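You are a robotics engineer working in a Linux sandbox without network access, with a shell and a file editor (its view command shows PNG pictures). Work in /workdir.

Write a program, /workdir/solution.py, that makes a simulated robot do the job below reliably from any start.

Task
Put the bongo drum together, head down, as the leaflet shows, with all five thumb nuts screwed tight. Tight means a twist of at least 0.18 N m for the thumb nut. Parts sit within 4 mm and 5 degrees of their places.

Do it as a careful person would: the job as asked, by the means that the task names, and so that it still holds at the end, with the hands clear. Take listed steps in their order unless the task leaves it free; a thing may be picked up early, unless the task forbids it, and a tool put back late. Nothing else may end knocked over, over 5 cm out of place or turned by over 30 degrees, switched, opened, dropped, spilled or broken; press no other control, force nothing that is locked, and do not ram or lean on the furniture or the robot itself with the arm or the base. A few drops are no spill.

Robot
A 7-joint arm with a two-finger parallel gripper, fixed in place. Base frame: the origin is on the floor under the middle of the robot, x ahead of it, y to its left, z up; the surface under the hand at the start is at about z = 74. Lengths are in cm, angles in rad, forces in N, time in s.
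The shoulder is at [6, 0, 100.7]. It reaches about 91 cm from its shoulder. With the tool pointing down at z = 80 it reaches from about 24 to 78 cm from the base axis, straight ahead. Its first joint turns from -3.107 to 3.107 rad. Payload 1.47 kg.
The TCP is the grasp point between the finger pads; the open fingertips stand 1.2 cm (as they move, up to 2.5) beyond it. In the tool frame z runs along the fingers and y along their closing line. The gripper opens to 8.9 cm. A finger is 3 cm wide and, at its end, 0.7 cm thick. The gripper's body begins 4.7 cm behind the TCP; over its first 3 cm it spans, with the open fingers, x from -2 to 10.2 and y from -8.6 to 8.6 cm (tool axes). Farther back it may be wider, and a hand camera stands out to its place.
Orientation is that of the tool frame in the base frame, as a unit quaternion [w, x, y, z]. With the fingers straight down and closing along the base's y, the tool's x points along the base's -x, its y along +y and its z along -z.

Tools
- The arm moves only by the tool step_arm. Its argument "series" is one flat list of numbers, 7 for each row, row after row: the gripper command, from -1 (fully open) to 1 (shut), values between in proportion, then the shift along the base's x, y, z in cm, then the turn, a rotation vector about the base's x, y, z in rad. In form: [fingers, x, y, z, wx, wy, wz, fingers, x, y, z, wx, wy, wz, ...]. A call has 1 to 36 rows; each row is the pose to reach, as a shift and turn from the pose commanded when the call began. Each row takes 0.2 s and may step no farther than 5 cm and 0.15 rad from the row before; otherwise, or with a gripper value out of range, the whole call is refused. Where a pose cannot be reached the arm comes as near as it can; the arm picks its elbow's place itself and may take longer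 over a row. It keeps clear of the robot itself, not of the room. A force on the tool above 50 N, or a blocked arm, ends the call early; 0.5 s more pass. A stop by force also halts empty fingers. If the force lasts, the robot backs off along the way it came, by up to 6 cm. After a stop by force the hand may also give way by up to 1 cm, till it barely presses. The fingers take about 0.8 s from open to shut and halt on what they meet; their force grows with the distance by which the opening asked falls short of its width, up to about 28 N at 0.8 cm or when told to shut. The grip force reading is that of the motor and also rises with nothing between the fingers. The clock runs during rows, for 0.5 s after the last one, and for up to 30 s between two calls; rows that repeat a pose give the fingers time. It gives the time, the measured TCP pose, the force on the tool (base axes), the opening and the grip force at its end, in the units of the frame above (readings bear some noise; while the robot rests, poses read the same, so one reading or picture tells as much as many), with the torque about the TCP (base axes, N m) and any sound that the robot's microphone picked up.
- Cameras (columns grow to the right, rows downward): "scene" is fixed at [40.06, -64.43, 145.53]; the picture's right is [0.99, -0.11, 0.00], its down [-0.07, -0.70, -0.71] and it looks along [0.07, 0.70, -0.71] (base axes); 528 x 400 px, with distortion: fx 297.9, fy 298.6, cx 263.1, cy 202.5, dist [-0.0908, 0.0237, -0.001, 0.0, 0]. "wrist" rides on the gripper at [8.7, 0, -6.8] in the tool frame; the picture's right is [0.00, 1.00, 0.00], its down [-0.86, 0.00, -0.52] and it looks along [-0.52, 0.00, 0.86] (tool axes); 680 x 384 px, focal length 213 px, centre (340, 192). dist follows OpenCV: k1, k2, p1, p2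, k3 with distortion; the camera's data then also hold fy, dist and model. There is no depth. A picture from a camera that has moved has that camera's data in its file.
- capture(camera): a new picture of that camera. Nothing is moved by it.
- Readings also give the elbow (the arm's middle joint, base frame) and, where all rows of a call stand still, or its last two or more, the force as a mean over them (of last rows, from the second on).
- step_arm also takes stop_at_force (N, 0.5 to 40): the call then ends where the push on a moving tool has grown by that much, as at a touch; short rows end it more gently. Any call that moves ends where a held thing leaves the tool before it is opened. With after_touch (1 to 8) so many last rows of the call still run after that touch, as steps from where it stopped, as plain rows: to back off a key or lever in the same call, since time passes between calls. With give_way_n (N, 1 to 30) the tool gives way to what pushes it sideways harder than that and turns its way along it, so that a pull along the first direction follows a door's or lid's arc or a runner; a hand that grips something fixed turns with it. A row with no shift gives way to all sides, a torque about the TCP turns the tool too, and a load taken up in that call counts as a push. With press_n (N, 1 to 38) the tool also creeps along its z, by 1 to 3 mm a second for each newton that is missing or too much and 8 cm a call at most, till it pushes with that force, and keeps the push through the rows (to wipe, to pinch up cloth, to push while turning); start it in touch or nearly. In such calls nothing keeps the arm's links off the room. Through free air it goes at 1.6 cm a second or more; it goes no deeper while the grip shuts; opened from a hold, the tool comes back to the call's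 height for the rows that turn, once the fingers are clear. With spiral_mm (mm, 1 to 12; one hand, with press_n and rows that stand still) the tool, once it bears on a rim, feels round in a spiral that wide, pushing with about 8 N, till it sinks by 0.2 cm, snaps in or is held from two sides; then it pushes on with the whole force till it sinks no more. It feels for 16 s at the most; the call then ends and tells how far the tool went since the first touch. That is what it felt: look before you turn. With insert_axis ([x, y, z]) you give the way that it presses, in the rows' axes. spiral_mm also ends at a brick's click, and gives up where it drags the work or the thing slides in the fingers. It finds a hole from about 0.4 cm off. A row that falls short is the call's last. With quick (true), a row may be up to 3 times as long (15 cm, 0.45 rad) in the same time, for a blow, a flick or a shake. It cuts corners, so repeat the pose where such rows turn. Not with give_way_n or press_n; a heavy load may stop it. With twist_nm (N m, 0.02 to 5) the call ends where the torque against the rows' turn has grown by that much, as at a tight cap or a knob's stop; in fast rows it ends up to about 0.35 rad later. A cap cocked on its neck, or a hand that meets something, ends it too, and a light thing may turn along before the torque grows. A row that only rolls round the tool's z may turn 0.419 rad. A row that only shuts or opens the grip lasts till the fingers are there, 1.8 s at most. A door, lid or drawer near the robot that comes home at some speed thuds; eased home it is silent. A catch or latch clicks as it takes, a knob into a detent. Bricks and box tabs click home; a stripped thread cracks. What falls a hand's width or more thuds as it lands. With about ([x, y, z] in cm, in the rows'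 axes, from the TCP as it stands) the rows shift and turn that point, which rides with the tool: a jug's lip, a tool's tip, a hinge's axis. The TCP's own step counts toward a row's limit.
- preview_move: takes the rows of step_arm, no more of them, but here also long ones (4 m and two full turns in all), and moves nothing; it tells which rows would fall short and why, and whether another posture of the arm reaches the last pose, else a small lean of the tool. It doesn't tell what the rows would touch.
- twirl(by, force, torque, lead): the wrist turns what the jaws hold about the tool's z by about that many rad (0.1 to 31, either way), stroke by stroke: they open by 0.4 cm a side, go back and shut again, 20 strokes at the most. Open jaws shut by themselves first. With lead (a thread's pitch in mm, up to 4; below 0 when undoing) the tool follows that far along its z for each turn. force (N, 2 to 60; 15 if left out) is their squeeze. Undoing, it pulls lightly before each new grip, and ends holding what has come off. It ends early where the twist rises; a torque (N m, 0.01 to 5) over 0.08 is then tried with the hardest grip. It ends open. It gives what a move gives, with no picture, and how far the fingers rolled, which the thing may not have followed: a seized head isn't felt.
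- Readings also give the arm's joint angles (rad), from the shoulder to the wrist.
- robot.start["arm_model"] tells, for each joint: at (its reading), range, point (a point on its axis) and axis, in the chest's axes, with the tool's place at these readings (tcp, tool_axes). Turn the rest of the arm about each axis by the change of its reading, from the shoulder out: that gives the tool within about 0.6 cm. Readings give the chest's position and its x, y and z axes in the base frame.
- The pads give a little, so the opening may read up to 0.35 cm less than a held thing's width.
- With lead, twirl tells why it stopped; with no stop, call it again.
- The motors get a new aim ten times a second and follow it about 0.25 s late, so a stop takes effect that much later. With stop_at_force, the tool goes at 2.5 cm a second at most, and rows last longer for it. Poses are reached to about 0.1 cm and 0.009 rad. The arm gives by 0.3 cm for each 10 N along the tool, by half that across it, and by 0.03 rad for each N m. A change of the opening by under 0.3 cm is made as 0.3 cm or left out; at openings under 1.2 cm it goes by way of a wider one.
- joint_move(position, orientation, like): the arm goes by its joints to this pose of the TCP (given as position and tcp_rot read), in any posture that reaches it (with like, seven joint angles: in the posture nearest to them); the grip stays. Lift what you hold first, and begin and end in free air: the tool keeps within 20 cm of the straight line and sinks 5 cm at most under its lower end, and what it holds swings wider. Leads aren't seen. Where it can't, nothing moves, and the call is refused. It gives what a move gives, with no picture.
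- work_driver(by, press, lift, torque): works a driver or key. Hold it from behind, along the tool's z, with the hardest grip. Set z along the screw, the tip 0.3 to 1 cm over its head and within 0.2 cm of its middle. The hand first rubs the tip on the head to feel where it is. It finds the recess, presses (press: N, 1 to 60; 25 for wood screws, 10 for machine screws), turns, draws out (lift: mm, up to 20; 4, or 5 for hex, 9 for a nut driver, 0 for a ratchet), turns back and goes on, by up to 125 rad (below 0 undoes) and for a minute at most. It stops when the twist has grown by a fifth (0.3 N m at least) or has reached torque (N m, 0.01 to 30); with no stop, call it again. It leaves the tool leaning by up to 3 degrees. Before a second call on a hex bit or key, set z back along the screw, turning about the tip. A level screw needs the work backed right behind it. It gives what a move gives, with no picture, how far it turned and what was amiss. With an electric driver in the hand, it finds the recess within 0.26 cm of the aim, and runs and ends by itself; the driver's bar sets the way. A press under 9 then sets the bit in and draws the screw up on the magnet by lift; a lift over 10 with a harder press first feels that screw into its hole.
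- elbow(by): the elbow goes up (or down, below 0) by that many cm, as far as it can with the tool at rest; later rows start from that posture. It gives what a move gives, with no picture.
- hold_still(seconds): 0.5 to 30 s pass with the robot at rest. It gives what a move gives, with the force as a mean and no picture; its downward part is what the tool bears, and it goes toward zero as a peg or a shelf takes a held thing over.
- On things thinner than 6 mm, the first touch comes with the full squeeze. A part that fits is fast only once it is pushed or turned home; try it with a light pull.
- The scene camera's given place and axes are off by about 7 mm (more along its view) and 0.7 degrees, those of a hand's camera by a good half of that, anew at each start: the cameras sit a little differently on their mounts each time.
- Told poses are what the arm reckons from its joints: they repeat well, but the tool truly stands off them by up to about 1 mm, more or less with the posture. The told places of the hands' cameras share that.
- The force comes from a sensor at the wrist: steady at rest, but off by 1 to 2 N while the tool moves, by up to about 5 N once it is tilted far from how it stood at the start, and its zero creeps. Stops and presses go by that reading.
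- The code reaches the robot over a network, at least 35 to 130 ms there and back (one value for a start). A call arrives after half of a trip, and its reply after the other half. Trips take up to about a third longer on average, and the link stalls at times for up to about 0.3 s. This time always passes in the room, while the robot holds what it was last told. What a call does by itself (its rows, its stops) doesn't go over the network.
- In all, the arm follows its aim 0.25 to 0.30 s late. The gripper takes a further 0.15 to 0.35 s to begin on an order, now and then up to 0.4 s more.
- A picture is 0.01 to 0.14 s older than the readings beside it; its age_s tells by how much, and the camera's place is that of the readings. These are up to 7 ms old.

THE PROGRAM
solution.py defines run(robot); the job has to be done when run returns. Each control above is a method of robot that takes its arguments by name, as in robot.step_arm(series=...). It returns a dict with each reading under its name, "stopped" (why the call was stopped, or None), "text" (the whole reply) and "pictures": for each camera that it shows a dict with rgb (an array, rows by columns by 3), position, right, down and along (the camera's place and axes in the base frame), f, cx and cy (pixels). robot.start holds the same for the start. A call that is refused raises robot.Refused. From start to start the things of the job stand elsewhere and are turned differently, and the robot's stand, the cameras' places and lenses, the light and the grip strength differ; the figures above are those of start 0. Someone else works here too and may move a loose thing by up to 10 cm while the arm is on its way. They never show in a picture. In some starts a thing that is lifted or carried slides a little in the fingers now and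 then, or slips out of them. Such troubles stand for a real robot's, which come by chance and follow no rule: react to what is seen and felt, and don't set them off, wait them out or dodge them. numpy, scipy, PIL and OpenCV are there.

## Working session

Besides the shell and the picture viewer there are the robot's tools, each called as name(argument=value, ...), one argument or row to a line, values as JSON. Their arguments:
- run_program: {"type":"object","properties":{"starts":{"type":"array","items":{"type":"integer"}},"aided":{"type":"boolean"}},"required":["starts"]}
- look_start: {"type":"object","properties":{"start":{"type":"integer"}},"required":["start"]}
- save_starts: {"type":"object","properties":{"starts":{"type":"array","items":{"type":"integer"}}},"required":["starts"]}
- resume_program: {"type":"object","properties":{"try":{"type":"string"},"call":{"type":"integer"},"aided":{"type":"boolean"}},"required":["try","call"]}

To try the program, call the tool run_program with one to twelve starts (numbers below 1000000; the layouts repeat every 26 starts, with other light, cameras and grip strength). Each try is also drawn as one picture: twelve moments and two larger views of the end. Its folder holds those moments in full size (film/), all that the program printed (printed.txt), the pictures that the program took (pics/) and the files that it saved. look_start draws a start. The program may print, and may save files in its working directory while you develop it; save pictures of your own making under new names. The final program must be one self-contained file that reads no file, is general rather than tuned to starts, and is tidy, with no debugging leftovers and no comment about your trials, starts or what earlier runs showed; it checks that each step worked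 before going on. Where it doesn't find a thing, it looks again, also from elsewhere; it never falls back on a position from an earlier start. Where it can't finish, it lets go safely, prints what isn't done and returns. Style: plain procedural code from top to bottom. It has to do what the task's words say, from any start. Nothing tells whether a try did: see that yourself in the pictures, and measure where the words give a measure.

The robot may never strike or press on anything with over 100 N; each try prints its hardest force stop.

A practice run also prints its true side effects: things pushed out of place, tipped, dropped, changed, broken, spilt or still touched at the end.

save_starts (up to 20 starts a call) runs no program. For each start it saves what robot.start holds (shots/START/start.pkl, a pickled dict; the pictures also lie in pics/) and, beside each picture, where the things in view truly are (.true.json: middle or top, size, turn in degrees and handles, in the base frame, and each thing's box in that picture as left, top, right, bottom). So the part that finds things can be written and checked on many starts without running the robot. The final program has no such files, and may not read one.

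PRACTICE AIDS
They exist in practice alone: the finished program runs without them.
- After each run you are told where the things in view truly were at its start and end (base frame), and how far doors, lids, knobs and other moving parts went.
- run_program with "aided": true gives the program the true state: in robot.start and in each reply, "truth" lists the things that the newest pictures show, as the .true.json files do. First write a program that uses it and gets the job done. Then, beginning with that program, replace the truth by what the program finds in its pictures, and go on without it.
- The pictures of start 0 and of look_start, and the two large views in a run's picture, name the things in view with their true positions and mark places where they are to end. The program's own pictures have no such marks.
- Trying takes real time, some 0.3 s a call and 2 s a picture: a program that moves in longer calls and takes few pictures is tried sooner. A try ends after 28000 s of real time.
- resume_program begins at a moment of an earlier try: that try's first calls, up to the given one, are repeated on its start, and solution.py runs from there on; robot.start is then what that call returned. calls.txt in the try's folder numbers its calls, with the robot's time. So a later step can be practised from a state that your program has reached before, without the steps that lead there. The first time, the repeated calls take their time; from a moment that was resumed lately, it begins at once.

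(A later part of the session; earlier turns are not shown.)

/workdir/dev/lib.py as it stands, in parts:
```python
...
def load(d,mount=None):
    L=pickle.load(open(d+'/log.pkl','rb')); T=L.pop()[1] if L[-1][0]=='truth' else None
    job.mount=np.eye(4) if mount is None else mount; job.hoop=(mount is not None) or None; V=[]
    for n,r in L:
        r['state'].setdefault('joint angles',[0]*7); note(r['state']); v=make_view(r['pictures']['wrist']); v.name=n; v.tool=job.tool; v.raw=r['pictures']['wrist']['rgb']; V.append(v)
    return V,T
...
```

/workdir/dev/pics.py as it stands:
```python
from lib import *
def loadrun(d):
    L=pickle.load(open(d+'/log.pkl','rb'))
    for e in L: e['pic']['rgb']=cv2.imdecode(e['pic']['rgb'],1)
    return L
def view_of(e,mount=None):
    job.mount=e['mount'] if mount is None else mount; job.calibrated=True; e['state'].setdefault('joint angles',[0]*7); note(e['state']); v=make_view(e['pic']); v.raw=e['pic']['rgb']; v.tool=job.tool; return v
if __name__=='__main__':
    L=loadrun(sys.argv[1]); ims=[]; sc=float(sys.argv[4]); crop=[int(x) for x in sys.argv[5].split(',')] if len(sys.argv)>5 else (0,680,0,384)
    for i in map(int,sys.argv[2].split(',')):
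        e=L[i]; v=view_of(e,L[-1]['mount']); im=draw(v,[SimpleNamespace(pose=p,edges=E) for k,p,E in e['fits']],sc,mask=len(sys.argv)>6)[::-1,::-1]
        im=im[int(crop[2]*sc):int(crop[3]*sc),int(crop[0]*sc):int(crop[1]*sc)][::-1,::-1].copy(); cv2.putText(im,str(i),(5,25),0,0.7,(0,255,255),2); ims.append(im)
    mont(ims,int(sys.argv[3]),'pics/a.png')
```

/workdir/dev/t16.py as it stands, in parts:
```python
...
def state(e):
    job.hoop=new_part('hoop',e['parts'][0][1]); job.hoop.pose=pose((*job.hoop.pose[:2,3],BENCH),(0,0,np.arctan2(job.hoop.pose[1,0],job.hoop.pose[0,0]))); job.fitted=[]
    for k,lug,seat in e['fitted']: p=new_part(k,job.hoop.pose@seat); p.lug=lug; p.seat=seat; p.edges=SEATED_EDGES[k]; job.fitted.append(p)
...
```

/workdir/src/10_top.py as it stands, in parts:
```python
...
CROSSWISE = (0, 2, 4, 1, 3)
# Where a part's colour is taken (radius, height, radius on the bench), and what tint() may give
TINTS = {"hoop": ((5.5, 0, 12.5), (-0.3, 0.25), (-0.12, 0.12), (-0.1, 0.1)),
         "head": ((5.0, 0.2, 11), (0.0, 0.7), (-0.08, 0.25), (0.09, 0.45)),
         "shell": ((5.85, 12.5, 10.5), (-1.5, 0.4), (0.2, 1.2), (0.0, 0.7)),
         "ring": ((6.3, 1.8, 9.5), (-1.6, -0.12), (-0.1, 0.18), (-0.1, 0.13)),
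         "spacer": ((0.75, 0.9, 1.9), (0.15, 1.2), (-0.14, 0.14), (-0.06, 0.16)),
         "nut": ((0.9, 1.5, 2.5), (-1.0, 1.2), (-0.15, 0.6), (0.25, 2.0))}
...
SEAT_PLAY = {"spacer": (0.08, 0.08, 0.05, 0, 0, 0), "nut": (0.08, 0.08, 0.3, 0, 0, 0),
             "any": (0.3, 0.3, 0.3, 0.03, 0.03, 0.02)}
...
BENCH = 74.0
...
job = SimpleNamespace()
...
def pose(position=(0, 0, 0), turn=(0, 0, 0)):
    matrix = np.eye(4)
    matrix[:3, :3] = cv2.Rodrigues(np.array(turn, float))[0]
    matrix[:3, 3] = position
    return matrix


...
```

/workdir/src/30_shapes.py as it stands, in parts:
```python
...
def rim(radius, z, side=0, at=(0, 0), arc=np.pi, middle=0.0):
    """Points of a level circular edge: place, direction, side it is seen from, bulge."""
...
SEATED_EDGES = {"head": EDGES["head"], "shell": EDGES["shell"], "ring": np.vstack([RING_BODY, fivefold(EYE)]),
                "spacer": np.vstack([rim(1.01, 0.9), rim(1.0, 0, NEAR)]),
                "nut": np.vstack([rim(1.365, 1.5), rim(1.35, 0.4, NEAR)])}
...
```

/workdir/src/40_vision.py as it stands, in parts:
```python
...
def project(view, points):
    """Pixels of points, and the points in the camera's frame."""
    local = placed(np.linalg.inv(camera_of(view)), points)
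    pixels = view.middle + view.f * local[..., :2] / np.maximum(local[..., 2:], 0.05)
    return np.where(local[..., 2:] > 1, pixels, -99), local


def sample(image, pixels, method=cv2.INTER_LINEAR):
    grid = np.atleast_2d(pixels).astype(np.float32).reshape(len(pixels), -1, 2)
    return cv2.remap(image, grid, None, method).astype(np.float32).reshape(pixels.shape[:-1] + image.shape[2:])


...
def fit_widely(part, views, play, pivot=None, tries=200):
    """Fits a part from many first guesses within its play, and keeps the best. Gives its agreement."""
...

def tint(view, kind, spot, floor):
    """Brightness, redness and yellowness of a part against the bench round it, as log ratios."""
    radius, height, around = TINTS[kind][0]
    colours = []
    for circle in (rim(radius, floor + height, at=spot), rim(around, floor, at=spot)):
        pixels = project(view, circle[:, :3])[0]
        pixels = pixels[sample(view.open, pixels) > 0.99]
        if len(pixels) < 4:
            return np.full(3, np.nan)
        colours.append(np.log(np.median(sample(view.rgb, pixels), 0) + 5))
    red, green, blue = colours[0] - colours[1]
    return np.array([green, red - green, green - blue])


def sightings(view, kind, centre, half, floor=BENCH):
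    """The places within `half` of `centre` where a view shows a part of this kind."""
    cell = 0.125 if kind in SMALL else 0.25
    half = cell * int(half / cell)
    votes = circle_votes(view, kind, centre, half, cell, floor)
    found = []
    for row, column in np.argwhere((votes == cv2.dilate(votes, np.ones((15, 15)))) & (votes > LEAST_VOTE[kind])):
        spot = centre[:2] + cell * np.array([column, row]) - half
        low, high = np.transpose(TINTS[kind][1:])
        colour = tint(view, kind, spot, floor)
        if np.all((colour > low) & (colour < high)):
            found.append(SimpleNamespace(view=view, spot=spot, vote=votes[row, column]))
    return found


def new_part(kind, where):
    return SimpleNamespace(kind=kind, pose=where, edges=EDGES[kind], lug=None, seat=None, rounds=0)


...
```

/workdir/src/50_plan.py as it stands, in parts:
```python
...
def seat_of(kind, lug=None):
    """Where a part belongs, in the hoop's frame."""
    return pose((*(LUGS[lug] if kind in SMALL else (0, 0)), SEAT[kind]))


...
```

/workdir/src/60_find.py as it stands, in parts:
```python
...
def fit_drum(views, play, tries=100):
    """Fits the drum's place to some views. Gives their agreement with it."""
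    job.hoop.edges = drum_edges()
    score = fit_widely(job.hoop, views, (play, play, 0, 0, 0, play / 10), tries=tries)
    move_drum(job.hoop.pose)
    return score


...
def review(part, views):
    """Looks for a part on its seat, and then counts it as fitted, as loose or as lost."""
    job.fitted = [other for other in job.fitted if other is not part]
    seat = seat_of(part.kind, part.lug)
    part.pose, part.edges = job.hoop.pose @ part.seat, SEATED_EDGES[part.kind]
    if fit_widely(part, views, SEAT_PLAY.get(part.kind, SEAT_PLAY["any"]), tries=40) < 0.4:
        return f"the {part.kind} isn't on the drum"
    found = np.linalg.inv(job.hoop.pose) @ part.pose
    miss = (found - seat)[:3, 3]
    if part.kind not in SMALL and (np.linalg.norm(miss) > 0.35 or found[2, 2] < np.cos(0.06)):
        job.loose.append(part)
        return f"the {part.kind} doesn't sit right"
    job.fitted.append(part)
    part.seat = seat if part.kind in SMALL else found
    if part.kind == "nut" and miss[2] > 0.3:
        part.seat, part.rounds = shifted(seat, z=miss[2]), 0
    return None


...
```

```bash
cd /workdir && sed -n 1,25p dev/t16.py; cat dev/held.py | head -20
```

```text
# drum fits (wide) on the logged pictures, against truth
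from pics import *
def truth_hoop(L,i):
    for j in sorted(range(len(L)),key=lambda j:abs(j-i))[:5]:
        for t in L[j]['truth'] or []:
            if t['name']=='drum hoop': a=np.radians(t['yaw']+90); return pose((*(t['centre'][:2]-0.85*heading(a)[:2]),BENCH),(0,0,a))
def err(P,T): return '%s %.1f'%((P-T)[:2,3].round(2),np.degrees(wrap(5*turn_between(T,P)[2])/5))
def state(e):
    job.hoop=new_part('hoop',e['parts'][0][1]); job.hoop.pose=pose((*job.hoop.pose[:2,3],BENCH),(0,0,np.arctan2(job.hoop.pose[1,0],job.hoop.pose[0,0]))); job.fitted=[]
    for k,lug,seat in e['fitted']: p=new_part(k,job.hoop.pose@seat); p.lug=lug; p.seat=seat; p.edges=SEATED_EDGES[k]; job.fitted.append(p)
if __name__=='__main__':
  for d in sys.argv[1:]:
    L=pickle.load(open(d+'/log.pkl','rb')); print(d)
    for i,e in enumerate(L):
        F=[f for f in e['fits'] if f[0]=='hoop']
        if not F or 'survey' in e['where']: continue
        idx=[i-2,i-1,i] if 'measure' in e['where'] else [i]
        V=[]
        for j in idx:
            if L[j]['pic']['rgb'].ndim<3: L[j]['pic']['rgb']=cv2.imdecode(L[j]['pic']['rgb'],1)
            V.append(view_of(L[j]))
        if e['held']: blank_part(V[0],new_part(e['held'][0],e['fits'][0][1]))
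        state(e); job.hoop.edges=drum_edges(); t0=time.time(); T=truth_hoop(L,i)
        if T is None: continue
        sc=fit_widely(job.hoop,V,(0.6,0.6,0,0,0,0.06),tries=100)
from lib import *
H={'head':0.95,'shell':6.25,'ring':0.9,'spacer':0.45,'nut':0.75}
thr=float(sys.argv[1])
for d in sys.argv[2:]:
    L=pickle.load(open(d+'/log.pkl','rb')); print(d)
    for i,e in enumerate(L):
        if not(e['held'] and e['fits'] and e['truth']): continue
        k,P,_=e['fits'][-1 if e['fits'][-1][0]==e['held'][0] else 0]; note(e['state']); c=placed(P,(0,0,H[k]))
        T=[t for t in e['truth'] if t['name']==NAME[k]]
        if not T: print(i,k,'not in truth'); continue
        t=min(T,key=lambda t:np.linalg.norm(t['centre']-c)); inv=np.linalg.inv(job.tool)
        err=inv[:3,:3]@(c-t['centre']); tilt=np.degrees(np.arccos(P[2,2]))
        if k=='ring': err[:2]=0
        if np.linalg.norm(err)>thr or abs(tilt-t['tilt'])>1.5 or t['tilt']>1: print('  ',i,e['n'],k,e['where'][-26:-16],'w',job.width,'true hold',placed(inv,t['centre']).round(2),'tilt',t['tilt'],'| err',err.round(2),'tilt',tilt.round(1))
```

```bash
cd /workdir && cat > dev/t19.py <<'E'
# review() of big parts on logged drum views: present vs absent
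from t16 import *
for d in sys.argv[1:]:
    L=pickle.load(open(d+'/log.pkl','rb')); out=[]
    for i,e in enumerate(L):
        if 'measure' not in e['where'] or not [f for f in e['fits'] if f[0]=='hoop'] or len(e['fitted'])>3: continue
        V=[]
        for j in (i-2,i-1,i):
            if L[j]['pic']['rgb'].ndim<3: L[j]['pic']['rgb']=cv2.imdecode(L[j]['pic']['rgb'],1)
            V.append(view_of(L[j]))
        state(e); sc=fit_drum(V,0.6); n=len(e['fitted']); s='n%d drum %.2f'%(n,sc)
        for k in (n-1,n):
            if not 0<=k<3: continue
            kind=('head','shell','ring')[k]; p=new_part(kind,job.hoop.pose@(job.fitted[k].seat if k<n else seat_of(kind))); p.edges=SEATED_EDGES[kind]
            a=fit_widely(p,V,SEAT_PLAY['any'],tries=40); f=np.linalg.inv(job.hoop.pose)@p.pose
            s+=' %s%s %.2f %s %.1f'%('+' if k<n else '-',kind,a,(f-seat_of(kind))[:3,3].round(2),np.degrees(np.arccos(f[2,2])))
        print(d[-7:],i,s)
    # empty hoop: last survey views
    i=max(j for j,e in enumerate(L) if 'survey' in e['where']); e=L[i+1]; V=[]
    for j in range(i-3,i+1):
        if L[j]['pic']['rgb'].ndim<3: L[j]['pic']['rgb']=cv2.imdecode(L[j]['pic']['rgb'],1)
        L[j]['mount']=e['mount']; V.append(view_of(L[j]))
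    state(e); sc=fit_drum(V,0.6); p=new_part('head',job.hoop.pose@seat_of('head')); a=fit_widely(p,V,SEAT_PLAY['any'],tries=40); f=np.linalg.inv(job.hoop.pose)@p.pose
    print(d[-7:],'empty drum %.2f head %.2f'%(sc,a),(f-seat_of('head'))[:3,3].round(2))
E
(python dev/t19.py runs/013_start{1,4,7,9,11} & python dev/t19.py runs/013_start{13,15,16,19}; wait) 2>&1 | sort
```

```text
_start1 28 n1 drum 0.81 +head 0.91 [ 0.03 -0.01  0.04] 0.1 -shell 0.05 [-0.21  0.07 -0.22] 0.4
_start1 36 n2 drum 0.78 +shell 0.86 [-0.08 -0.06  0.06] 0.5 -ring 0.18 [-0.03 -0.03 -0.45] 1.2
_start1 45 n3 drum 0.74 +ring 0.79 [-0.03 -0.01  0.09] 0.0
_start1 empty drum 0.84 head 0.68 [-0.08 -0.1  -1.26]
_start4 28 n1 drum 0.74 +head 0.89 [ 0.05 -0.01  0.07] 0.1 -shell 0.05 [0.08 0.03 0.04] 1.3
_start4 36 n2 drum 0.68 +shell 0.84 [-0.03  0.14  0.08] 0.5 -ring 0.17 [ 0.09  0.18 -0.39] 1.7
_start4 45 n3 drum 0.66 +ring 0.78 [-0.    0.01  0.12] 0.1
_start4 empty drum 0.80 head 0.64 [-0.09 -0.12 -1.3 ]
_start7 30 n0 drum 0.74 -head 0.69 [-0.   -0.07 -1.45] 0.6
_start7 empty drum 0.77 head 0.73 [ 0.01 -0.02 -1.43]
_start9 28 n1 drum 0.79 +head 0.88 [-0.03  0.02  0.04] 0.3 -shell 0.03 [-0.01  0.02  0.03] 0.2
_start9 36 n2 drum 0.76 +shell 0.83 [-0.04  0.07  0.06] 0.3 -ring 0.18 [-0.12  0.11 -0.49] 1.3
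_start9 45 n3 drum 0.59 +ring 0.76 [0.01 0.08 0.09] 0.1
_start9 69 n3 drum 0.69 +ring 0.75 [-0.   -0.02  0.09] 0.2
_start9 empty drum 0.78 head 0.57 [ 0.42 -0.4   0.09]
start11 32 n0 drum 0.75 -head 0.72 [ 0.01 -0.02 -1.38] 0.5
start11 empty drum 0.77 head 0.58 [ 0.63 -0.42 -0.06]
start13 28 n1 drum 0.76 +head 0.90 [-0.07 -0.01  0.03] 0.5 -shell 0.04 [-0.14  0.14 -0.07] 0.9
start13 36 n2 drum 0.75 +shell 0.84 [ 0.01  0.07 -0.  ] 0.4 -ring 0.16 [ 0.09  0.   -0.51] 1.2
start13 45 n3 drum 0.69 +ring 0.77 [ 0.01 -0.01  0.04] 0.2
start13 empty drum 0.78 head 0.69 [-0.   -0.1  -1.47]
start15 empty drum 0.76 head 0.61 [-0.38 -0.28 -0.41]
start16 28 n1 drum 0.77 +head 0.86 [ 0.01  0.17 -0.21] 1.9 -shell 0.04 [ 0.09  0.15 -0.13] 1.4
start16 36 n2 drum 0.74 +shell 0.83 [-0.03 -0.07 -0.03] 1.0 -ring 0.12 [-0.17  0.17 -0.34] 2.5
start16 45 n3 drum 0.69 +ring 0.73 [-0.04  0.02 -0.01] 0.2
start16 empty drum 0.79 head 0.56 [ 0.62 -0.39 -0.04]
start19 25 n0 drum 0.77 -head 0.69 [ 0.01 -0.07 -1.36] 0.6
start19 34 n1 drum 0.75 +head 0.88 [ 0.06 -0.07  0.01] 0.3 -shell 0.04 [-0.05 -0.06 -0.16] 0.2
start19 47 n1 drum 0.76 +head 0.88 [ 0.06 -0.09  0.05] 0.2 -shell 0.03 [ 0.13  0.   -0.12] 1.8
start19 55 n2 drum 0.73 +shell 0.84 [-0.15 -0.09 -0.02] 0.6 -ring 0.14 [-0.02 -0.04 -0.48] 1.0
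start19 63 n3 drum 0.72 +ring 0.75 [0.02 0.03 0.01] 0.1
start19 empty drum 0.78 head 0.57 [-0.11 -0.32 -0.26]
```

```bash
cd /workdir && python - <<'E'
p='src/40_vision.py'; s=open(p).read()
old=s[s.index("def tint("):s.index("def sightings")]
new='''def has_colour(view, kind, spot, floor):
    """Whether a part at a spot has its kind's brightness, redness and yellowness, against the bench round it."""
    (radius, height, around), *limits = TINTS[kind]
    colours = []
    for circle in (rim(radius, floor + height, at=spot), rim(around, floor, at=spot)):
        pixels = project(view, circle[:, :3])[0]
        pixels = pixels[sample(view.open, pixels) > 0.99]
        if len(pixels) < 4:
            return False
        colours.append(np.log(np.median(sample(view.rgb, pixels), 0) + 5))
    red, green, blue = colours[0] - colours[1]
    return all(low < value < high for value, (low, high) in zip((green, red - green, green - blue), limits))


'''
s=s.replace(old,new)
s=s.replace('''        low, high = np.transpose(TINTS[kind][1:])
        colour = tint(view, kind, spot, floor)
        if np.all((colour > low) & (colour < high)):
''','''        if has_colour(view, kind, spot, floor):
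''')
open(p,'w').write(s)
p='src/10_top.py'; s=open(p).read()
s=s.replace("and what tint() may give","and the limits of its log ratios")
open(p,'w').write(s)
p='src/60_find.py'; s=open(p).read()
s=s.replace('''    if fit_widely(part, views, SEAT_PLAY.get(part.kind, SEAT_PLAY["any"]), tries=40) < 0.4:
        return''','''    bare = part.kind == "head" and not any(has_colour(view, "head", part.pose[:2, 3], BENCH) for view in views)
    if bare or fit_widely(part, views, SEAT_PLAY.get(part.kind, SEAT_PLAY["any"]), tries=40) < 0.4:
        return''')
open(p,'w').write(s)
p='dev/t19.py'; s=open(p).read()
s=s.replace("print(d[-7:],i,s)","print(d[-7:],i,s,[has_colour(v,'head',job.hoop.pose[:2,3],BENCH) for v in V]) if n<2 else 0")
s=s.replace(".round(2))\nE",".round(2))").rstrip()
s=s[:-1]+",[has_colour(v,'head',job.hoop.pose[:2,3],BENCH) for v in V])\n"
s=s.replace("or len(e['fitted'])>3","or len(e['fitted'])>1")
open(p,'w').write(s)
E
(python dev/t19.py runs/013_start{1,4,7,9,11} & python dev/t19.py runs/013_start{13,15,16,19}; wait) 2>&1 | sort | sed 's/\[[-0-9. ]*\]//g'; ./mk.sh
```

```text
_start1 28 n1 drum 0.81 +head 0.91  0.1 -shell 0.05  0.4 [True, True, True]
_start1 empty drum 0.84 head 0.68  [False, False, False, False]
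_start4 28 n1 drum 0.74 +head 0.89  0.1 -shell 0.05  1.3 [True, True, True]
_start4 empty drum 0.80 head 0.64  [False, False, False, False]
_start7 30 n0 drum 0.74 -head 0.69  0.6 [False, False, False]
_start7 empty drum 0.77 head 0.73  [False, False, False, False]
_start9 28 n1 drum 0.79 +head 0.88  0.3 -shell 0.03  0.2 [True, True, True]
_start9 empty drum 0.78 head 0.57  [False, False, False, False]
start11 32 n0 drum 0.75 -head 0.72  0.5 [False, False, False]
start11 empty drum 0.77 head 0.58  [False, False, False, False]
start13 28 n1 drum 0.76 +head 0.90  0.5 -shell 0.04  0.9 [True, True, True]
start13 empty drum 0.78 head 0.69  [False, False, False, False]
start15 empty drum 0.76 head 0.61  [False, False, False, False]
start16 28 n1 drum 0.77 +head 0.86  1.9 -shell 0.04  1.4 [True, True, True]
start16 empty drum 0.79 head 0.56  [False, False, False, False]
start19 25 n0 drum 0.77 -head 0.69  0.6 [False, False, False]
start19 34 n1 drum 0.75 +head 0.88  0.3 -shell 0.04  0.2 [True, True, True]
start19 47 n1 drum 0.76 +head 0.88  0.2 -shell 0.03  1.8 [True, True, True]
start19 empty drum 0.78 head 0.57  [False, False, False, False]
```

run_program(
  starts=[4,7,8,11,15,19,6,25,24,17,12,0],
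  aided=true,
)

```text
start 4: the program ran to its end; ended at 1969 s after 646 calls; force stops 0; side effects: none; picture: runs/016_start4/film.png
truly, at the start (base frame, cm): drum hoop middle [48.8, -11.3, 82.4], turned 94.0 degrees; drum head middle [28.7, 15.1, 74.9], turned -143.0 degrees; drum shell middle [52.9, 19.5, 80.2], turned -88.0 degrees; bottom ring middle [48.5, -35.5, 74.9], turned -90.0 degrees; lug spacer middle [31.8, -17.2, 74.4], turned 18.0 degrees; lug spacer middle [23.0, -1.8, 74.4], turned -86.0 degrees; lug spacer middle [30.6, -57.6, 74.4], turned 168.0 degrees; lug spacer middle [23.0, -28.4, 74.4], turned 12.0 degrees; lug spacer middle [33.0, -38.3, 74.4], turned -134.0 degrees; thumb nut middle [23.4, -22.9, 74.7], turned 97.0 degrees; thumb nut middle [34.2, -4.9, 74.7], turned -172.0 degrees; thumb nut middle [34.1, -30.2, 74.7], turned 145.0 degrees; thumb nut middle [30.1, -43.6, 74.7], turned -130.0 degrees; thumb nut middle [24.9, -9.3, 74.7], turned -97.0 degrees
truly, at the end (base frame, cm): drum hoop middle [48.9, -11.2, 82.4], turned 92.0 degrees; drum head middle [49.8, -11.1, 75.5], turned -81.0 degrees; drum shell middle [50.0, -11.2, 81.1], turned -154.0 degrees; bottom ring middle [50.6, -10.6, 87.1], turned -52.0 degrees; lug spacer middle [46.8, -21.3, 88.5], turned 120.0 degrees; thumb nut middle [57.9, -4.8, 89.7], turned -85.0 degrees; thumb nut middle [46.8, -21.2, 89.7], turned 69.0 degrees; thumb nut middle [46.1, -1.4, 89.7], turned -174.0 degrees; thumb nut middle [58.3, -17.0, 89.7], turned -97.0 degrees; thumb nut middle [39.3, -11.6, 89.7], turned 121.0 degrees; leaflet middle [74.9, -19.2, 87.3], turned -83.0 degrees
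truly, parts that move: card box lid flap turns from 90 (shut) to 0 (open) degrees: 0 at the start, 0 to 0 on the way, 0 at the end
at call 121 Trouble: the ring has slipped from the fingers
at call 378 Trouble: the nut has slipped from the fingers
at call 437 Trouble: the nut has slipped from the fingers
The drum is together, and its nuts are tight.

start 7: the program ran to its end; ended at 163 s after 108 calls; force stops 0; side effects: none; picture: runs/016_start7/film.png
truly, at the start (base frame, cm): drum hoop middle [6.2, 46.0, 82.4], turned 1.0 degrees; drum head middle [-23.2, 35.4, 74.9], turned -113.0 degrees; drum shell middle [-19.9, 57.5, 80.2], turned 175.0 degrees; bottom ring middle [31.1, 52.2, 74.9], turned 1.0 degrees; lug spacer middle [33.5, 33.4, 74.4], turned -116.0 degrees; lug spacer middle [55.6, 33.5, 74.4], turned 32.0 degrees; lug spacer middle [45.0, 28.8, 74.4], turned -121.0 degrees; lug spacer middle [46.0, 46.1, 74.4], turned -144.0 degrees; lug spacer middle [40.6, 32.3, 74.4], turned -163.0 degrees; thumb nut middle [5.7, 62.6, 74.7], turned 70.0 degrees; thumb nut middle [21.2, 33.1, 74.7], turned 21.0 degrees; thumb nut middle [0.1, 31.2, 74.7], turned 145.0 degrees; thumb nut middle [55.9, 39.9, 74.7], turned -11.0 degrees; thumb nut middle [28.4, 29.5, 74.7], turned -152.0 degrees; leaflet middle [11.9, 78.2, 87.3], turned -5.0 degrees
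truly, at the end (base frame, cm): drum hoop middle [9.4, 47.2, 82.4], turned -8.0 degrees; drum head middle [-22.1, 35.9, 74.9], turned -127.0 degrees; drum shell middle [-19.9, 57.5, 80.2], turned 175.0 degrees; bottom ring middle [31.1, 52.2, 74.9], turned 1.0 degrees; lug spacer middle [33.5, 33.4, 74.4], turned -116.0 degrees; lug spacer middle [55.6, 33.5, 74.4], turned 32.0 degrees; lug spacer middle [45.0, 28.8, 74.4], turned -121.0 degrees; lug spacer middle [46.0, 46.1, 74.4], turned -144.0 degrees; lug spacer middle [40.6, 32.3, 74.4], turned -163.0 degrees; thumb nut middle [5.7, 62.6, 74.7], turned 70.0 degrees; thumb nut middle [21.2, 33.1, 74.7], turned 21.0 degrees; thumb nut middle [0.1, 31.2, 74.7], turned 145.0 degrees; thumb nut middle [55.9, 39.9, 74.7], turned -11.0 degrees; thumb nut middle [28.4, 29.5, 74.7], turned -152.0 degrees
at call 91 Trouble: the drum isn't where it was
at call 103 Trouble: something lies where the head was to be put down
at call 103 Trouble: there's no clear place for the head
at call 103 Trouble: there's no clear place for the head
at call 103 Trouble: there's no clear place for the head
at call 103 Trouble: there's no clear place for the head
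at call 103 Trouble: there's no clear place for the head
at call 103 Not done: fitting the head, fitting the shell, fitting the ring, fitting spacer 1, fitting spacer 2, fitting spacer 3, fitting spacer 4, fitting spacer 5, fitting nut 1, fitting nut 3, fitting nut 5, fitting nut 2, fitting nut 4, checking nut 1, checking nut 3, checking nut 5, checking nut 2, checking nut 4

start 8: the program ran to its end; ended at 1638 s after 587 calls; force stops 0; side effects: none; picture: runs/016_start8/film.png
truly, at the start (base frame, cm): drum hoop middle [11.0, 62.0, 82.4], turned -102.0 degrees; drum head middle [-19.5, 47.2, 74.9], turned -5.0 degrees; drum shell middle [-18.7, 68.3, 80.2], turned -85.0 degrees; bottom ring middle [41.7, 62.5, 74.9], turned -91.0 degrees; lug spacer middle [-5.6, 39.5, 74.4], turned -140.0 degrees; lug spacer middle [26.3, 53.6, 74.4], turned 108.0 degrees; lug spacer middle [39.1, 41.1, 74.4], turned -112.0 degrees; lug spacer middle [49.9, 36.2, 74.4], turned -104.0 degrees; lug spacer middle [51.9, 46.6, 74.4], turned 50.0 degrees; thumb nut middle [22.1, 44.5, 74.7], turned -149.0 degrees; thumb nut middle [60.1, 55.7, 74.7], turned 34.0 degrees; thumb nut middle [34.1, 40.4, 74.7], turned 107.0 degrees; thumb nut middle [42.4, 48.2, 74.7], turned -89.0 degrees; thumb nut middle [7.5, 41.3, 74.7], turned -75.0 degrees
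truly, at the end (base frame, cm): drum hoop middle [10.8, 57.8, 82.4], turned -111.0 degrees; drum head middle [9.9, 58.3, 75.5], turned -58.0 degrees; drum shell middle [9.9, 58.2, 81.1], turned -116.0 degrees; bottom ring middle [10.6, 59.0, 87.1], turned -39.0 degrees; lug spacer middle [4.3, 66.8, 88.5], turned -158.0 degrees; lug spacer middle [0.1, 55.5, 88.5], turned 111.0 degrees; thumb nut middle [16.6, 66.2, 89.7], turned -117.0 degrees; thumb nut middle [9.5, 47.7, 89.7], turned 88.0 degrees; thumb nut middle [4.4, 66.8, 89.7], turned 138.0 degrees; thumb nut middle [19.8, 54.4, 89.7], turned -89.0 degrees; thumb nut middle [10.6, 44.8, 74.7], turned -22.0 degrees; leaflet middle [-4.1, 88.7, 87.3], turned 0.0 degrees
at call 286 Trouble: the fingers missed the spacer
at call 487 Trouble: the nut has slipped from the fingers
at call 504 Trouble: there's no way to take the nut
at call 519 Trouble: there's no way to take the nut
at call 534 Trouble: there's no way to take the nut
at call 549 Trouble: there's no way to take the nut
at call 568 Trouble: the nut isn't where it was
at call 585 Trouble: there's no way to take the nut
Not done: fitting nut 4, checking nut 1, checking nut 3, checking nut 5, checking nut 2, checking nut 4

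start 11: the program ran to its end; ended at 1889 s after 625 calls; force stops 0; side effects: none; picture: runs/016_start11/film.png
truly, at the start (base frame, cm): drum hoop middle [51.7, 29.4, 82.4], turned -46.0 degrees; drum head middle [23.4, 43.1, 74.9], turned -144.0 degrees; drum shell middle [42.6, 52.2, 80.2], turned 133.0 degrees; bottom ring middle [73.5, 16.2, 74.9], turned -45.0 degrees; lug spacer middle [48.4, 12.7, 74.4], turned 44.0 degrees; lug spacer middle [63.5, 5.2, 74.4], turned 139.0 degrees; lug spacer middle [59.1, 11.4, 74.4], turned -12.0 degrees; lug spacer middle [39.2, 19.6, 74.4], turned -103.0 degrees; lug spacer middle [42.9, 15.5, 74.4], turned 53.0 degrees; thumb nut middle [88.7, 5.4, 74.7], turned 170.0 degrees; thumb nut middle [63.4, 39.9, 74.7], turned -8.0 degrees; thumb nut middle [71.0, -2.3, 74.7], turned 36.0 degrees; thumb nut middle [68.5, -12.7, 74.7], turned -63.0 degrees; thumb nut middle [52.0, 7.0, 74.7], turned -94.0 degrees
truly, at the end (base frame, cm): drum hoop middle [52.2, 29.7, 82.4], turned -49.0 degrees; drum head middle [51.6, 29.3, 75.5], turned -81.0 degrees; drum shell middle [51.7, 29.2, 81.1], turned 124.0 degrees; bottom ring middle [51.2, 30.2, 87.1], turned 23.0 degrees; lug spacer middle [59.4, 35.9, 88.5], turned 13.0 degrees; lug spacer middle [60.5, 23.8, 88.5], turned -1.0 degrees; lug spacer middle [49.2, 19.1, 88.5], turned -136.0 degrees; thumb nut middle [41.2, 28.3, 89.7], turned -174.0 degrees; thumb nut middle [49.1, 19.0, 89.7], turned 121.0 degrees; thumb nut middle [60.4, 23.8, 89.7], turned 35.0 degrees; thumb nut middle [59.4, 35.9, 89.7], turned -140.0 degrees; thumb nut middle [47.5, 38.8, 89.7], turned -75.0 degrees; leaflet middle [71.3, 57.0, 87.3], turned -43.0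 degrees
at call 307 Trouble: the spacer doesn't go onto its seat
The drum is together, and its nuts are tight.

start 15: the program ran to its end; ended at 1890 s after 623 calls; force stops 0; side effects: none; picture: runs/016_start15/film.png
truly, at the start (base frame, cm): drum hoop middle [44.1, -4.6, 82.4], turned -87.0 degrees; drum head middle [29.0, 21.7, 74.9], turned -22.0 degrees; drum shell middle [51.3, 24.3, 80.2], turned -177.0 degrees; bottom ring middle [49.4, -28.8, 74.9], turned -90.0 degrees; lug spacer middle [22.1, -10.4, 74.4], turned 2.0 degrees; lug spacer middle [32.1, -39.9, 74.4], turned -114.0 degrees; lug spacer middle [27.0, 3.5, 74.4], turned 121.0 degrees; lug spacer middle [34.7, -34.5, 74.4], turned -18.0 degrees; lug spacer middle [23.0, -46.5, 74.4], turned 37.0 degrees; thumb nut middle [58.9, 4.1, 74.7], turned 78.0 degrees; thumb nut middle [27.8, -12.4, 74.7], turned 165.0 degrees; thumb nut middle [32.3, -28.8, 74.7], turned -139.0 degrees; thumb nut middle [28.1, -18.1, 74.7], turned -32.0 degrees; thumb nut middle [35.7, -48.3, 74.7], turned 28.0 degrees
truly, at the end (base frame, cm): drum hoop middle [43.7, -4.7, 82.4], turned -89.0 degrees; drum head middle [42.9, -4.8, 75.5], turned -80.0 degrees; drum shell middle [42.9, -4.9, 81.1], turned 159.0 degrees; bottom ring middle [43.3, -3.8, 87.1], turned -17.0 degrees; lug spacer middle [34.6, -10.9, 88.5], turned -138.0 degrees; lug spacer middle [53.3, -4.6, 88.5], turned -33.0 degrees; lug spacer middle [46.3, -14.5, 88.5], turned -136.0 degrees; thumb nut middle [34.6, -10.9, 89.7], turned -15.0 degrees; thumb nut middle [53.3, -4.6, 89.7], turned -92.0 degrees; thumb nut middle [46.3, -14.5, 89.7], turned -132.0 degrees; thumb nut middle [34.4, 1.3, 89.7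], turned 12.0 degrees; thumb nut middle [46.0, 5.2, 89.7], turned -76.0 degrees; leaflet middle [74.8, -12.0, 87.3], turned -88.0 degrees
at call 118 Trouble: the ring isn't where it was
at call 314 Trouble: the hand didn't get to its place
The drum is together, and its nuts are tight.

start 19: the program ran to its end; ended at 1810 s after 559 calls; force stops 0; side effects: none; picture: runs/016_start19/film.png
truly, at the start (base frame, cm): drum hoop middle [59.5, 31.5, 82.4], turned -39.0 degrees; drum head middle [24.5, 39.7, 74.9], turned 127.0 degrees; drum shell middle [41.0, 52.6, 80.2], turned 59.0 degrees; bottom ring middle [88.0, 6.7, 74.9], turned -102.0 degrees; lug spacer middle [43.3, 25.0, 74.4], turned -121.0 degrees; lug spacer middle [37.0, 31.4, 74.4], turned -79.0 degrees; lug spacer middle [37.8, 23.8, 74.4], turned -54.0 degrees; lug spacer middle [72.0, -4.7, 74.4], turned 84.0 degrees; lug spacer middle [75.2, -16.4, 74.4], turned 9.0 degrees; thumb nut middle [55.6, 11.5, 74.7], turned -117.0 degrees; thumb nut middle [60.6, 8.8, 74.7], turned -39.0 degrees; thumb nut middle [71.7, 18.1, 74.7], turned -122.0 degrees; thumb nut middle [49.2, 8.1, 74.7], turned 97.0 degrees; thumb nut middle [50.6, 17.2, 74.7], turned -94.0 degrees
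truly, at the end (base frame, cm): drum hoop middle [56.7, 29.4, 82.4], turned -35.0 degrees; drum head middle [56.3, 28.8, 75.5], turned 71.0 degrees; drum shell middle [56.2, 28.8, 81.1], turned 65.0 degrees; bottom ring middle [56.8, 29.7, 87.1], turned -35.0 degrees; lug spacer middle [56.5, 18.5, 88.5], turned 85.0 degrees; lug spacer middle [66.2, 25.9, 88.5], turned -74.0 degrees; lug spacer middle [62.1, 37.3, 88.5], turned 119.0 degrees; thumb nut middle [66.2, 25.8, 89.7], turned -46.0 degrees; thumb nut middle [62.2, 37.3, 89.7], turned -16.0 degrees; thumb nut middle [49.9, 37.1, 89.7], turned -64.0 degrees; thumb nut middle [56.5, 18.4, 89.7], turned 86.0 degrees; thumb nut middle [46.4, 25.4, 89.7], turned -49.0 degrees; leaflet middle [74.7, 54.5, 87.3], turned -41.0 degrees
at call 88 Trouble: the fingers missed the head
The drum is together, and its nuts are tight.

start 6: the program ran to its end; ended at 1884 s after 529 calls; force stops 0; side effects: none; picture: runs/016_start6/film.png
truly, at the start (base frame, cm): drum hoop middle [46.4, -4.4, 82.4], turned -31.0 degrees; drum head middle [29.7, 25.2, 74.9], turned -160.0 degrees; drum shell middle [61.6, 24.7, 80.2], turned -109.0 degrees; bottom ring middle [48.8, -35.0, 74.9], turned 88.0 degrees; lug spacer middle [23.7, -16.0, 74.4], turned -80.0 degrees; lug spacer middle [25.5, -3.0, 74.4], turned -46.0 degrees; lug spacer middle [33.5, -39.8, 74.4], turned -24.0 degrees; lug spacer middle [23.8, -45.5, 74.4], turned 175.0 degrees; lug spacer middle [34.0, -33.5, 74.4], turned 73.0 degrees; thumb nut middle [28.9, -43.1, 74.7], turned 3.0 degrees; thumb nut middle [32.4, -26.4, 74.7], turned -142.0 degrees; thumb nut middle [35.8, -51.0, 74.7], turned 91.0 degrees; thumb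 nut middle [29.8, -60.8, 74.7], turned 131.0 degrees; thumb nut middle [29.2, -36.2, 74.7], turned 176.0 degrees
truly, at the end (base frame, cm): drum hoop middle [45.7, -4.1, 82.4], turned -32.0 degrees; drum head middle [45.2, -4.6, 75.5], turned 45.0 degrees; drum shell middle [45.4, -4.6, 81.1], turned -155.0 degrees; bottom ring middle [44.4, -5.1, 87.1], turned 112.0 degrees; lug spacer middle [35.7, -8.7, 88.5], turned 140.0 degrees; lug spacer middle [46.1, -15.1, 88.5], turned 27.0 degrees; thumb nut middle [46.0, -15.1, 89.7], turned 33.0 degrees; thumb nut middle [55.3, -7.2, 89.7], turned -121.0 degrees; thumb nut middle [35.6, -8.7, 89.7], turned 127.0 degrees; thumb nut middle [50.7, 4.1, 89.7], turned 127.0 degrees; thumb nut middle [38.5, 3.2, 89.7], turned -124.0 degrees; leaflet middle [77.2, -12.0, 87.3], turned -90.0 degrees
truly, parts that move: card box lid flap turns from 90 (shut) to 0 (open) degrees: 0 at the start, 0 to 0 on the way, 0 at the end
The drum is together, and its nuts are tight.

start 25: the program ran to its end; ended at 2013 s after 661 calls; force stops 0; side effects: none; picture: runs/016_start25/film.png
truly, at the start (base frame, cm): drum hoop middle [42.8, -14.0, 82.4], turned -90.0 degrees; drum head middle [32.3, 11.7, 74.9], turned 9.0 degrees; drum shell middle [53.0, 9.7, 80.2], turned -97.0 degrees; bottom ring middle [48.7, -52.0, 74.9], turned -13.0 degrees; lug spacer middle [26.6, -8.2, 74.4], turned -63.0 degrees; lug spacer middle [23.6, -36.1, 74.4], turned -105.0 degrees; lug spacer middle [28.0, -58.8, 74.4], turned 20.0 degrees; lug spacer middle [31.0, -48.2, 74.4], turned -66.0 degrees; lug spacer middle [31.8, -65.5, 74.4], turned -106.0 degrees; thumb nut middle [41.1, -28.8, 74.7], turned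 -92.0 degrees; thumb nut middle [32.2, -32.1, 74.7], turned 33.0 degrees; thumb nut middle [25.3, -47.5, 74.7], turned 38.0 degrees; thumb nut middle [24.3, -18.8, 74.7], turned -29.0 degrees; thumb nut middle [29.1, -53.6, 74.7], turned 98.0 degrees
truly, at the end (base frame, cm): drum hoop middle [43.1, -13.4, 82.4], turned -86.0 degrees; drum head middle [42.3, -13.4, 75.5], turned -74.0 degrees; drum shell middle [42.3, -13.5, 81.1], turned -101.0 degrees; bottom ring middle [41.6, -12.9, 87.1], turned 58.0 degrees; lug spacer middle [34.4, -20.0, 88.5], turned -55.0 degrees; lug spacer middle [46.2, -23.1, 88.5], turned 83.0 degrees; thumb nut middle [34.3, -20.0, 89.7], turned -166.0 degrees; thumb nut middle [44.9, -3.3, 89.7], turned 63.0 degrees; thumb nut middle [33.5, -7.8, 89.7], turned 15.0 degrees; thumb nut middle [46.1, -23.1, 89.7], turned -20.0 degrees; thumb nut middle [52.7, -12.8, 89.7], turned 129.0 degrees; leaflet middle [76.4, -10.2, 87.3], turned -87.0 degrees
truly, parts that move: card box lid flap turns from 90 (shut) to 0 (open) degrees: 0 at the start, 0 to 0 on the way, 0 at the end; card box right lid wing turns from 90 (shut) to 0 (open) degrees: 0 at the start, 0 to 0 on the way, 0 at the end; card box lid turns from 90 (shut) to 0 (open) degrees: 0 at the start, 0 to 0 on the way, 0 at the end
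at call 198 Trouble: the spacer has slipped from the fingers
at call 318 Trouble: the spacer has slipped from the fingers
at call 376 Trouble: the nut has slipped from the fingers
at call 438 Trouble: the nut has slipped from the fingers
The drum is together, and its nuts are tight.

start 24: the program ran to its end; ended at 2716 s after 1577 calls; force stops 0; side effects: none; picture: runs/016_start24/film.png
truly, at the start (base frame, cm): drum hoop middle [3.7, 54.2, 82.4], turned 172.0 degrees; drum head middle [-22.1, 33.8, 74.9], turned 116.0 degrees; drum shell middle [-22.1, 58.6, 80.2], turned -5.0 degrees; bottom ring middle [35.4, 54.4, 74.9], turned 2.0 degrees; lug spacer middle [-0.5, 25.3, 74.4], turned 21.0 degrees; lug spacer middle [4.3, 38.4, 74.4], turned -107.0 degrees; lug spacer middle [33.1, 31.4, 74.4], turned -150.0 degrees; lug spacer middle [22.0, 29.5, 74.4], turned -100.0 degrees; lug spacer middle [54.5, 38.3, 74.4], turned -172.0 degrees; thumb nut middle [49.6, 32.3, 74.7], turned -137.0 degrees; thumb nut middle [14.9, 38.2, 74.7], turned 84.0 degrees; thumb nut middle [29.6, 36.4, 74.7], turned 21.0 degrees; thumb nut middle [42.0, 34.3, 74.7], turned -143.0 degrees; thumb nut middle [58.7, 44.5, 74.7], turned -144.0 degrees
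truly, at the end (base frame, cm): drum hoop middle [3.4, 54.3, 82.4], turned 167.0 degrees; drum head middle [3.4, 55.1, 75.5], turned 35.0 degrees; drum shell middle [3.4, 55.1, 81.1], turned -13.0 degrees; bottom ring middle [3.1, 56.2, 87.1], turned 23.0 degrees; lug spacer middle [-6.8, 54.2, 88.5], turned 13.0 degrees; thumb nut middle [11.3, 62.0, 89.7], turned 167.0 degrees; thumb nut middle [-0.6, 64.7, 89.7], turned 108.0 degrees; thumb nut middle [12.5, 49.8, 89.7], turned 33.0 degrees; thumb nut middle [1.2, 45.0, 89.7], turned -82.0 degrees; thumb nut middle [16.7, 62.1, 75.3], turned -149.0 degrees
at call 475 Trouble: the nut has slipped from the fingers
at call 656 Trouble: no loose nut is to be seen
at call 840 Trouble: no loose nut is to be seen
at call 1024 Trouble: no loose nut is to be seen
at call 1208 Trouble: no loose nut is to be seen
at call 1392 Trouble: no loose nut is to be seen
at call 1576 Trouble: no loose nut is to be seen
Not done: fitting nut 4, checking nut 1, checking nut 3, checking nut 5, checking nut 2, checking nut 4

start 17: the program ran to its end; ended at 1763 s after 537 calls; force stops 0; side effects: none; picture: runs/016_start17/film.png
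truly, at the start (base frame, cm): drum hoop middle [42.8, -14.2, 82.4], turned -86.0 degrees; drum head middle [28.4, 12.9, 74.9], turned 32.0 degrees; drum shell middle [52.8, 9.0, 80.2], turned -99.0 degrees; bottom ring middle [49.3, -51.4, 74.9], turned -12.0 degrees; lug spacer middle [30.3, -39.7, 74.4], turned -68.0 degrees; lug spacer middle [29.5, -49.7, 74.4], turned 125.0 degrees; lug spacer middle [43.6, -35.7, 74.4], turned 112.0 degrees; lug spacer middle [24.7, -15.7, 74.4], turned 78.0 degrees; lug spacer middle [24.1, -44.2, 74.4], turned 19.0 degrees; thumb nut middle [31.8, -61.4, 74.7], turned 163.0 degrees; thumb nut middle [27.9, -11.1, 74.7], turned 146.0 degrees; thumb nut middle [57.5, -22.1, 74.7], turned 7.0 degrees; thumb nut middle [25.6, -35.6, 74.7], turned 171.0 degrees; thumb nut middle [24.9, -48.7, 74.7], turned -98.0 degrees
truly, at the end (base frame, cm): drum hoop middle [42.5, -14.0, 82.4], turned -88.0 degrees; drum head middle [41.8, -14.3, 75.5], turned -88.0 degrees; drum shell middle [41.8, -14.2, 81.1], turned -107.0 degrees; bottom ring middle [41.0, -13.6, 87.1], turned 56.0 degrees; lug spacer middle [33.6, -20.6, 88.5], turned 152.0 degrees; lug spacer middle [45.4, -23.9, 88.5], turned 59.0 degrees; thumb nut middle [52.1, -13.7, 89.7], turned 74.0 degrees; thumb nut middle [33.6, -20.5, 89.7], turned -152.0 degrees; thumb nut middle [44.5, -4.1, 89.7], turned 50.0 degrees; thumb nut middle [45.3, -23.8, 89.7], turned -172.0 degrees; thumb nut middle [33.1, -8.3, 89.7], turned -142.0 degrees; leaflet middle [75.4, -5.7, 87.3], turned -95.0 degrees
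at call 232 Trouble: the fingers missed the spacer
The drum is together, and its nuts are tight.

start 12: the program ran to its end; ended at 1738 s after 533 calls; force stops 0; side effects: none; picture: runs/016_start12/film.png
truly, at the start (base frame, cm): drum hoop middle [11.7, 56.2, 82.4], turned -92.0 degrees; drum head middle [-20.8, 44.8, 74.9], turned 151.0 degrees; drum shell middle [-23.1, 67.3, 80.2], turned -13.0 degrees; bottom ring middle [35.5, 63.5, 74.9], turned 0.0 degrees; lug spacer middle [26.5, 45.9, 74.4], turned -118.0 degrees; lug spacer middle [34.7, 41.7, 74.4], turned -83.0 degrees; lug spacer middle [48.5, 46.9, 74.4], turned -169.0 degrees; lug spacer middle [57.5, 40.3, 74.4], turned -156.0 degrees; lug spacer middle [41.9, 49.7, 74.4], turned -153.0 degrees; thumb nut middle [46.6, 38.3, 74.7], turned 54.0 degrees; thumb nut middle [32.5, 48.4, 74.7], turned -141.0 degrees; thumb nut middle [9.5, 38.9, 74.7], turned -30.0 degrees; thumb nut middle [50.9, 52.3, 74.7], turned -169.0 degrees; thumb nut middle [40.8, 42.1, 74.7], turned -89.0 degrees
truly, at the end (base frame, cm): drum hoop middle [12.2, 57.0, 82.4], turned -94.0 degrees; drum head middle [11.4, 57.2, 75.5], turned 33.0 degrees; drum shell middle [11.3, 57.1, 81.1], turned -65.0 degrees; bottom ring middle [11.7, 58.1, 87.1], turned -22.0 degrees; lug spacer middle [21.7, 56.4, 88.5], turned -89.0 degrees; lug spacer middle [15.3, 66.7, 88.5], turned -34.0 degrees; thumb nut middle [15.3, 66.7, 89.7], turned 80.0 degrees; thumb nut middle [3.4, 63.8, 89.7], turned -125.0 degrees; thumb nut middle [21.7, 56.3, 89.7], turned -14.0 degrees; thumb nut middle [2.5, 51.6, 89.7], turned 69.0 degrees; thumb nut middle [13.8, 47.0, 89.7], turned -26.0 degrees; leaflet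 middle [9.3, 92.2, 87.3], turned 0.0 degrees
The drum is together, and its nuts are tight.

start 0: the program ran to its end; ended at 1228 s after 796 calls; force stops 0; side effects: none; picture: runs/016_start0/film.png
truly, at the start (base frame, cm): drum hoop middle [46.5, 30.3, 82.4], turned 48.0 degrees; drum head middle [18.1, 39.5, 74.9], turned -50.0 degrees; drum shell middle [32.4, 53.4, 80.2], turned -39.0 degrees; bottom ring middle [66.9, 15.9, 74.9], turned -46.0 degrees; lug spacer middle [40.5, 8.1, 74.4], turned 71.0 degrees; lug spacer middle [28.8, 25.6, 74.4], turned 65.0 degrees; lug spacer middle [30.3, 15.3, 74.4], turned -131.0 degrees; lug spacer middle [31.3, 35.5, 74.4], turned 121.0 degrees; lug spacer middle [54.4, -4.0, 74.4], turned -122.0 degrees; thumb nut middle [26.0, 30.2, 74.7], turned -136.0 degrees; thumb nut middle [62.6, -7.3, 74.7], turned 9.0 degrees; thumb nut middle [54.9, 4.3, 74.7], turned -176.0 degrees; thumb nut middle [37.5, 13.3, 74.7], turned 92.0 degrees; thumb nut middle [47.3, 3.7, 74.7], turned -59.0 degrees
truly, at the end (base frame, cm): drum hoop middle [47.0, 30.7, 82.4], turned 48.0 degrees; drum head middle [47.8, 30.3, 75.5], turned -115.0 degrees; drum shell middle [47.9, 30.4, 81.1], turned -39.0 degrees; bottom ring middle [67.0, 16.0, 74.9], turned -46.0 degrees; lug spacer middle [40.5, 8.1, 74.4], turned 71.0 degrees; lug spacer middle [28.8, 25.6, 74.4], turned 65.0 degrees; lug spacer middle [30.3, 15.3, 74.4], turned -131.0 degrees; lug spacer middle [54.4, -4.0, 74.4], turned -122.0 degrees; thumb nut middle [26.0, 30.2, 74.7], turned -136.0 degrees; thumb nut middle [62.6, -7.3, 74.7], turned 9.0 degrees; thumb nut middle [54.9, 4.3, 74.7], turned -176.0 degrees; thumb nut middle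 [37.5, 13.3, 74.7], turned 92.0 degrees; thumb nut middle [47.3, 3.7, 74.7], turned -59.0 degrees
truly, parts that move: card box lid flap turns from 90 (shut) to 0 (open) degrees: 0 at the start, 0 to 0 on the way, 0 at the end
at call 152 Trouble: the ring doesn't go onto its seat
at call 213 Trouble: the ring doesn't go onto its seat
at call 236 Trouble: the shell doesn't sit right
at call 251 Trouble: the head isn't on the drum
at call 431 Trouble: no loose head is to be seen
at call 613 Trouble: no loose head is to be seen
at call 795 Trouble: no loose head is to be seen
Not done: fitting the head, fitting the shell, fitting the ring, fitting spacer 1, fitting spacer 2, fitting spacer 3, fitting spacer 4, fitting spacer 5, fitting nut 1, fitting nut 3, fitting nut 5, fitting nut 2, fitting nut 4, checking nut 1, checking nut 3, checking nut 5, checking nut 2, checking nut 4
```

```bash
cd /workdir; cat dev/lg; cat dev/tr.py; dev/lg runs/016_start7 70 108 200
```

```text
#!/bin/bash
# lg RUN FROM TO : compact log between calls
awk -v a=$2 -v b=$3 '/^[0-9]+ /{n=$1} n>=a&&n<=b' /workdir/runs/$1/out.txt | sed -E 's/ T \[[^]]*\]//; s/step_ //; s/ +/ /g; s/\[ /[/g; s/ \]/]/g; s/\{.stop_at_force.: ([0-9.]*)\}/<\1N>/; s/; the commanded pose is now the measured one//' | cut -c1-${4:-210}
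from lib import *
# tr.py RUN name FROM TO : truth of the things of one name, per picture, printed when changed
L=pickle.load(open(sys.argv[1]+'/log.pkl','rb')); last=set()
for i,e in enumerate(L):
    if not e['truth'] or not int(sys.argv[3])<=e['n']<=int(sys.argv[4]): continue
    now={(t['name'],tuple(np.round(t['centre'],1).tolist()),t['tilt']) for t in e['truth'] if sys.argv[2] in t['name']}
    if now-last: print(i,e['n'],sorted((a[1],a[2]) for a in now-last))
    last|=nowawk: fatal: cannot open file `/workdir/runs/runs/016_start7/out.txt' for reading: No such file or directory
```

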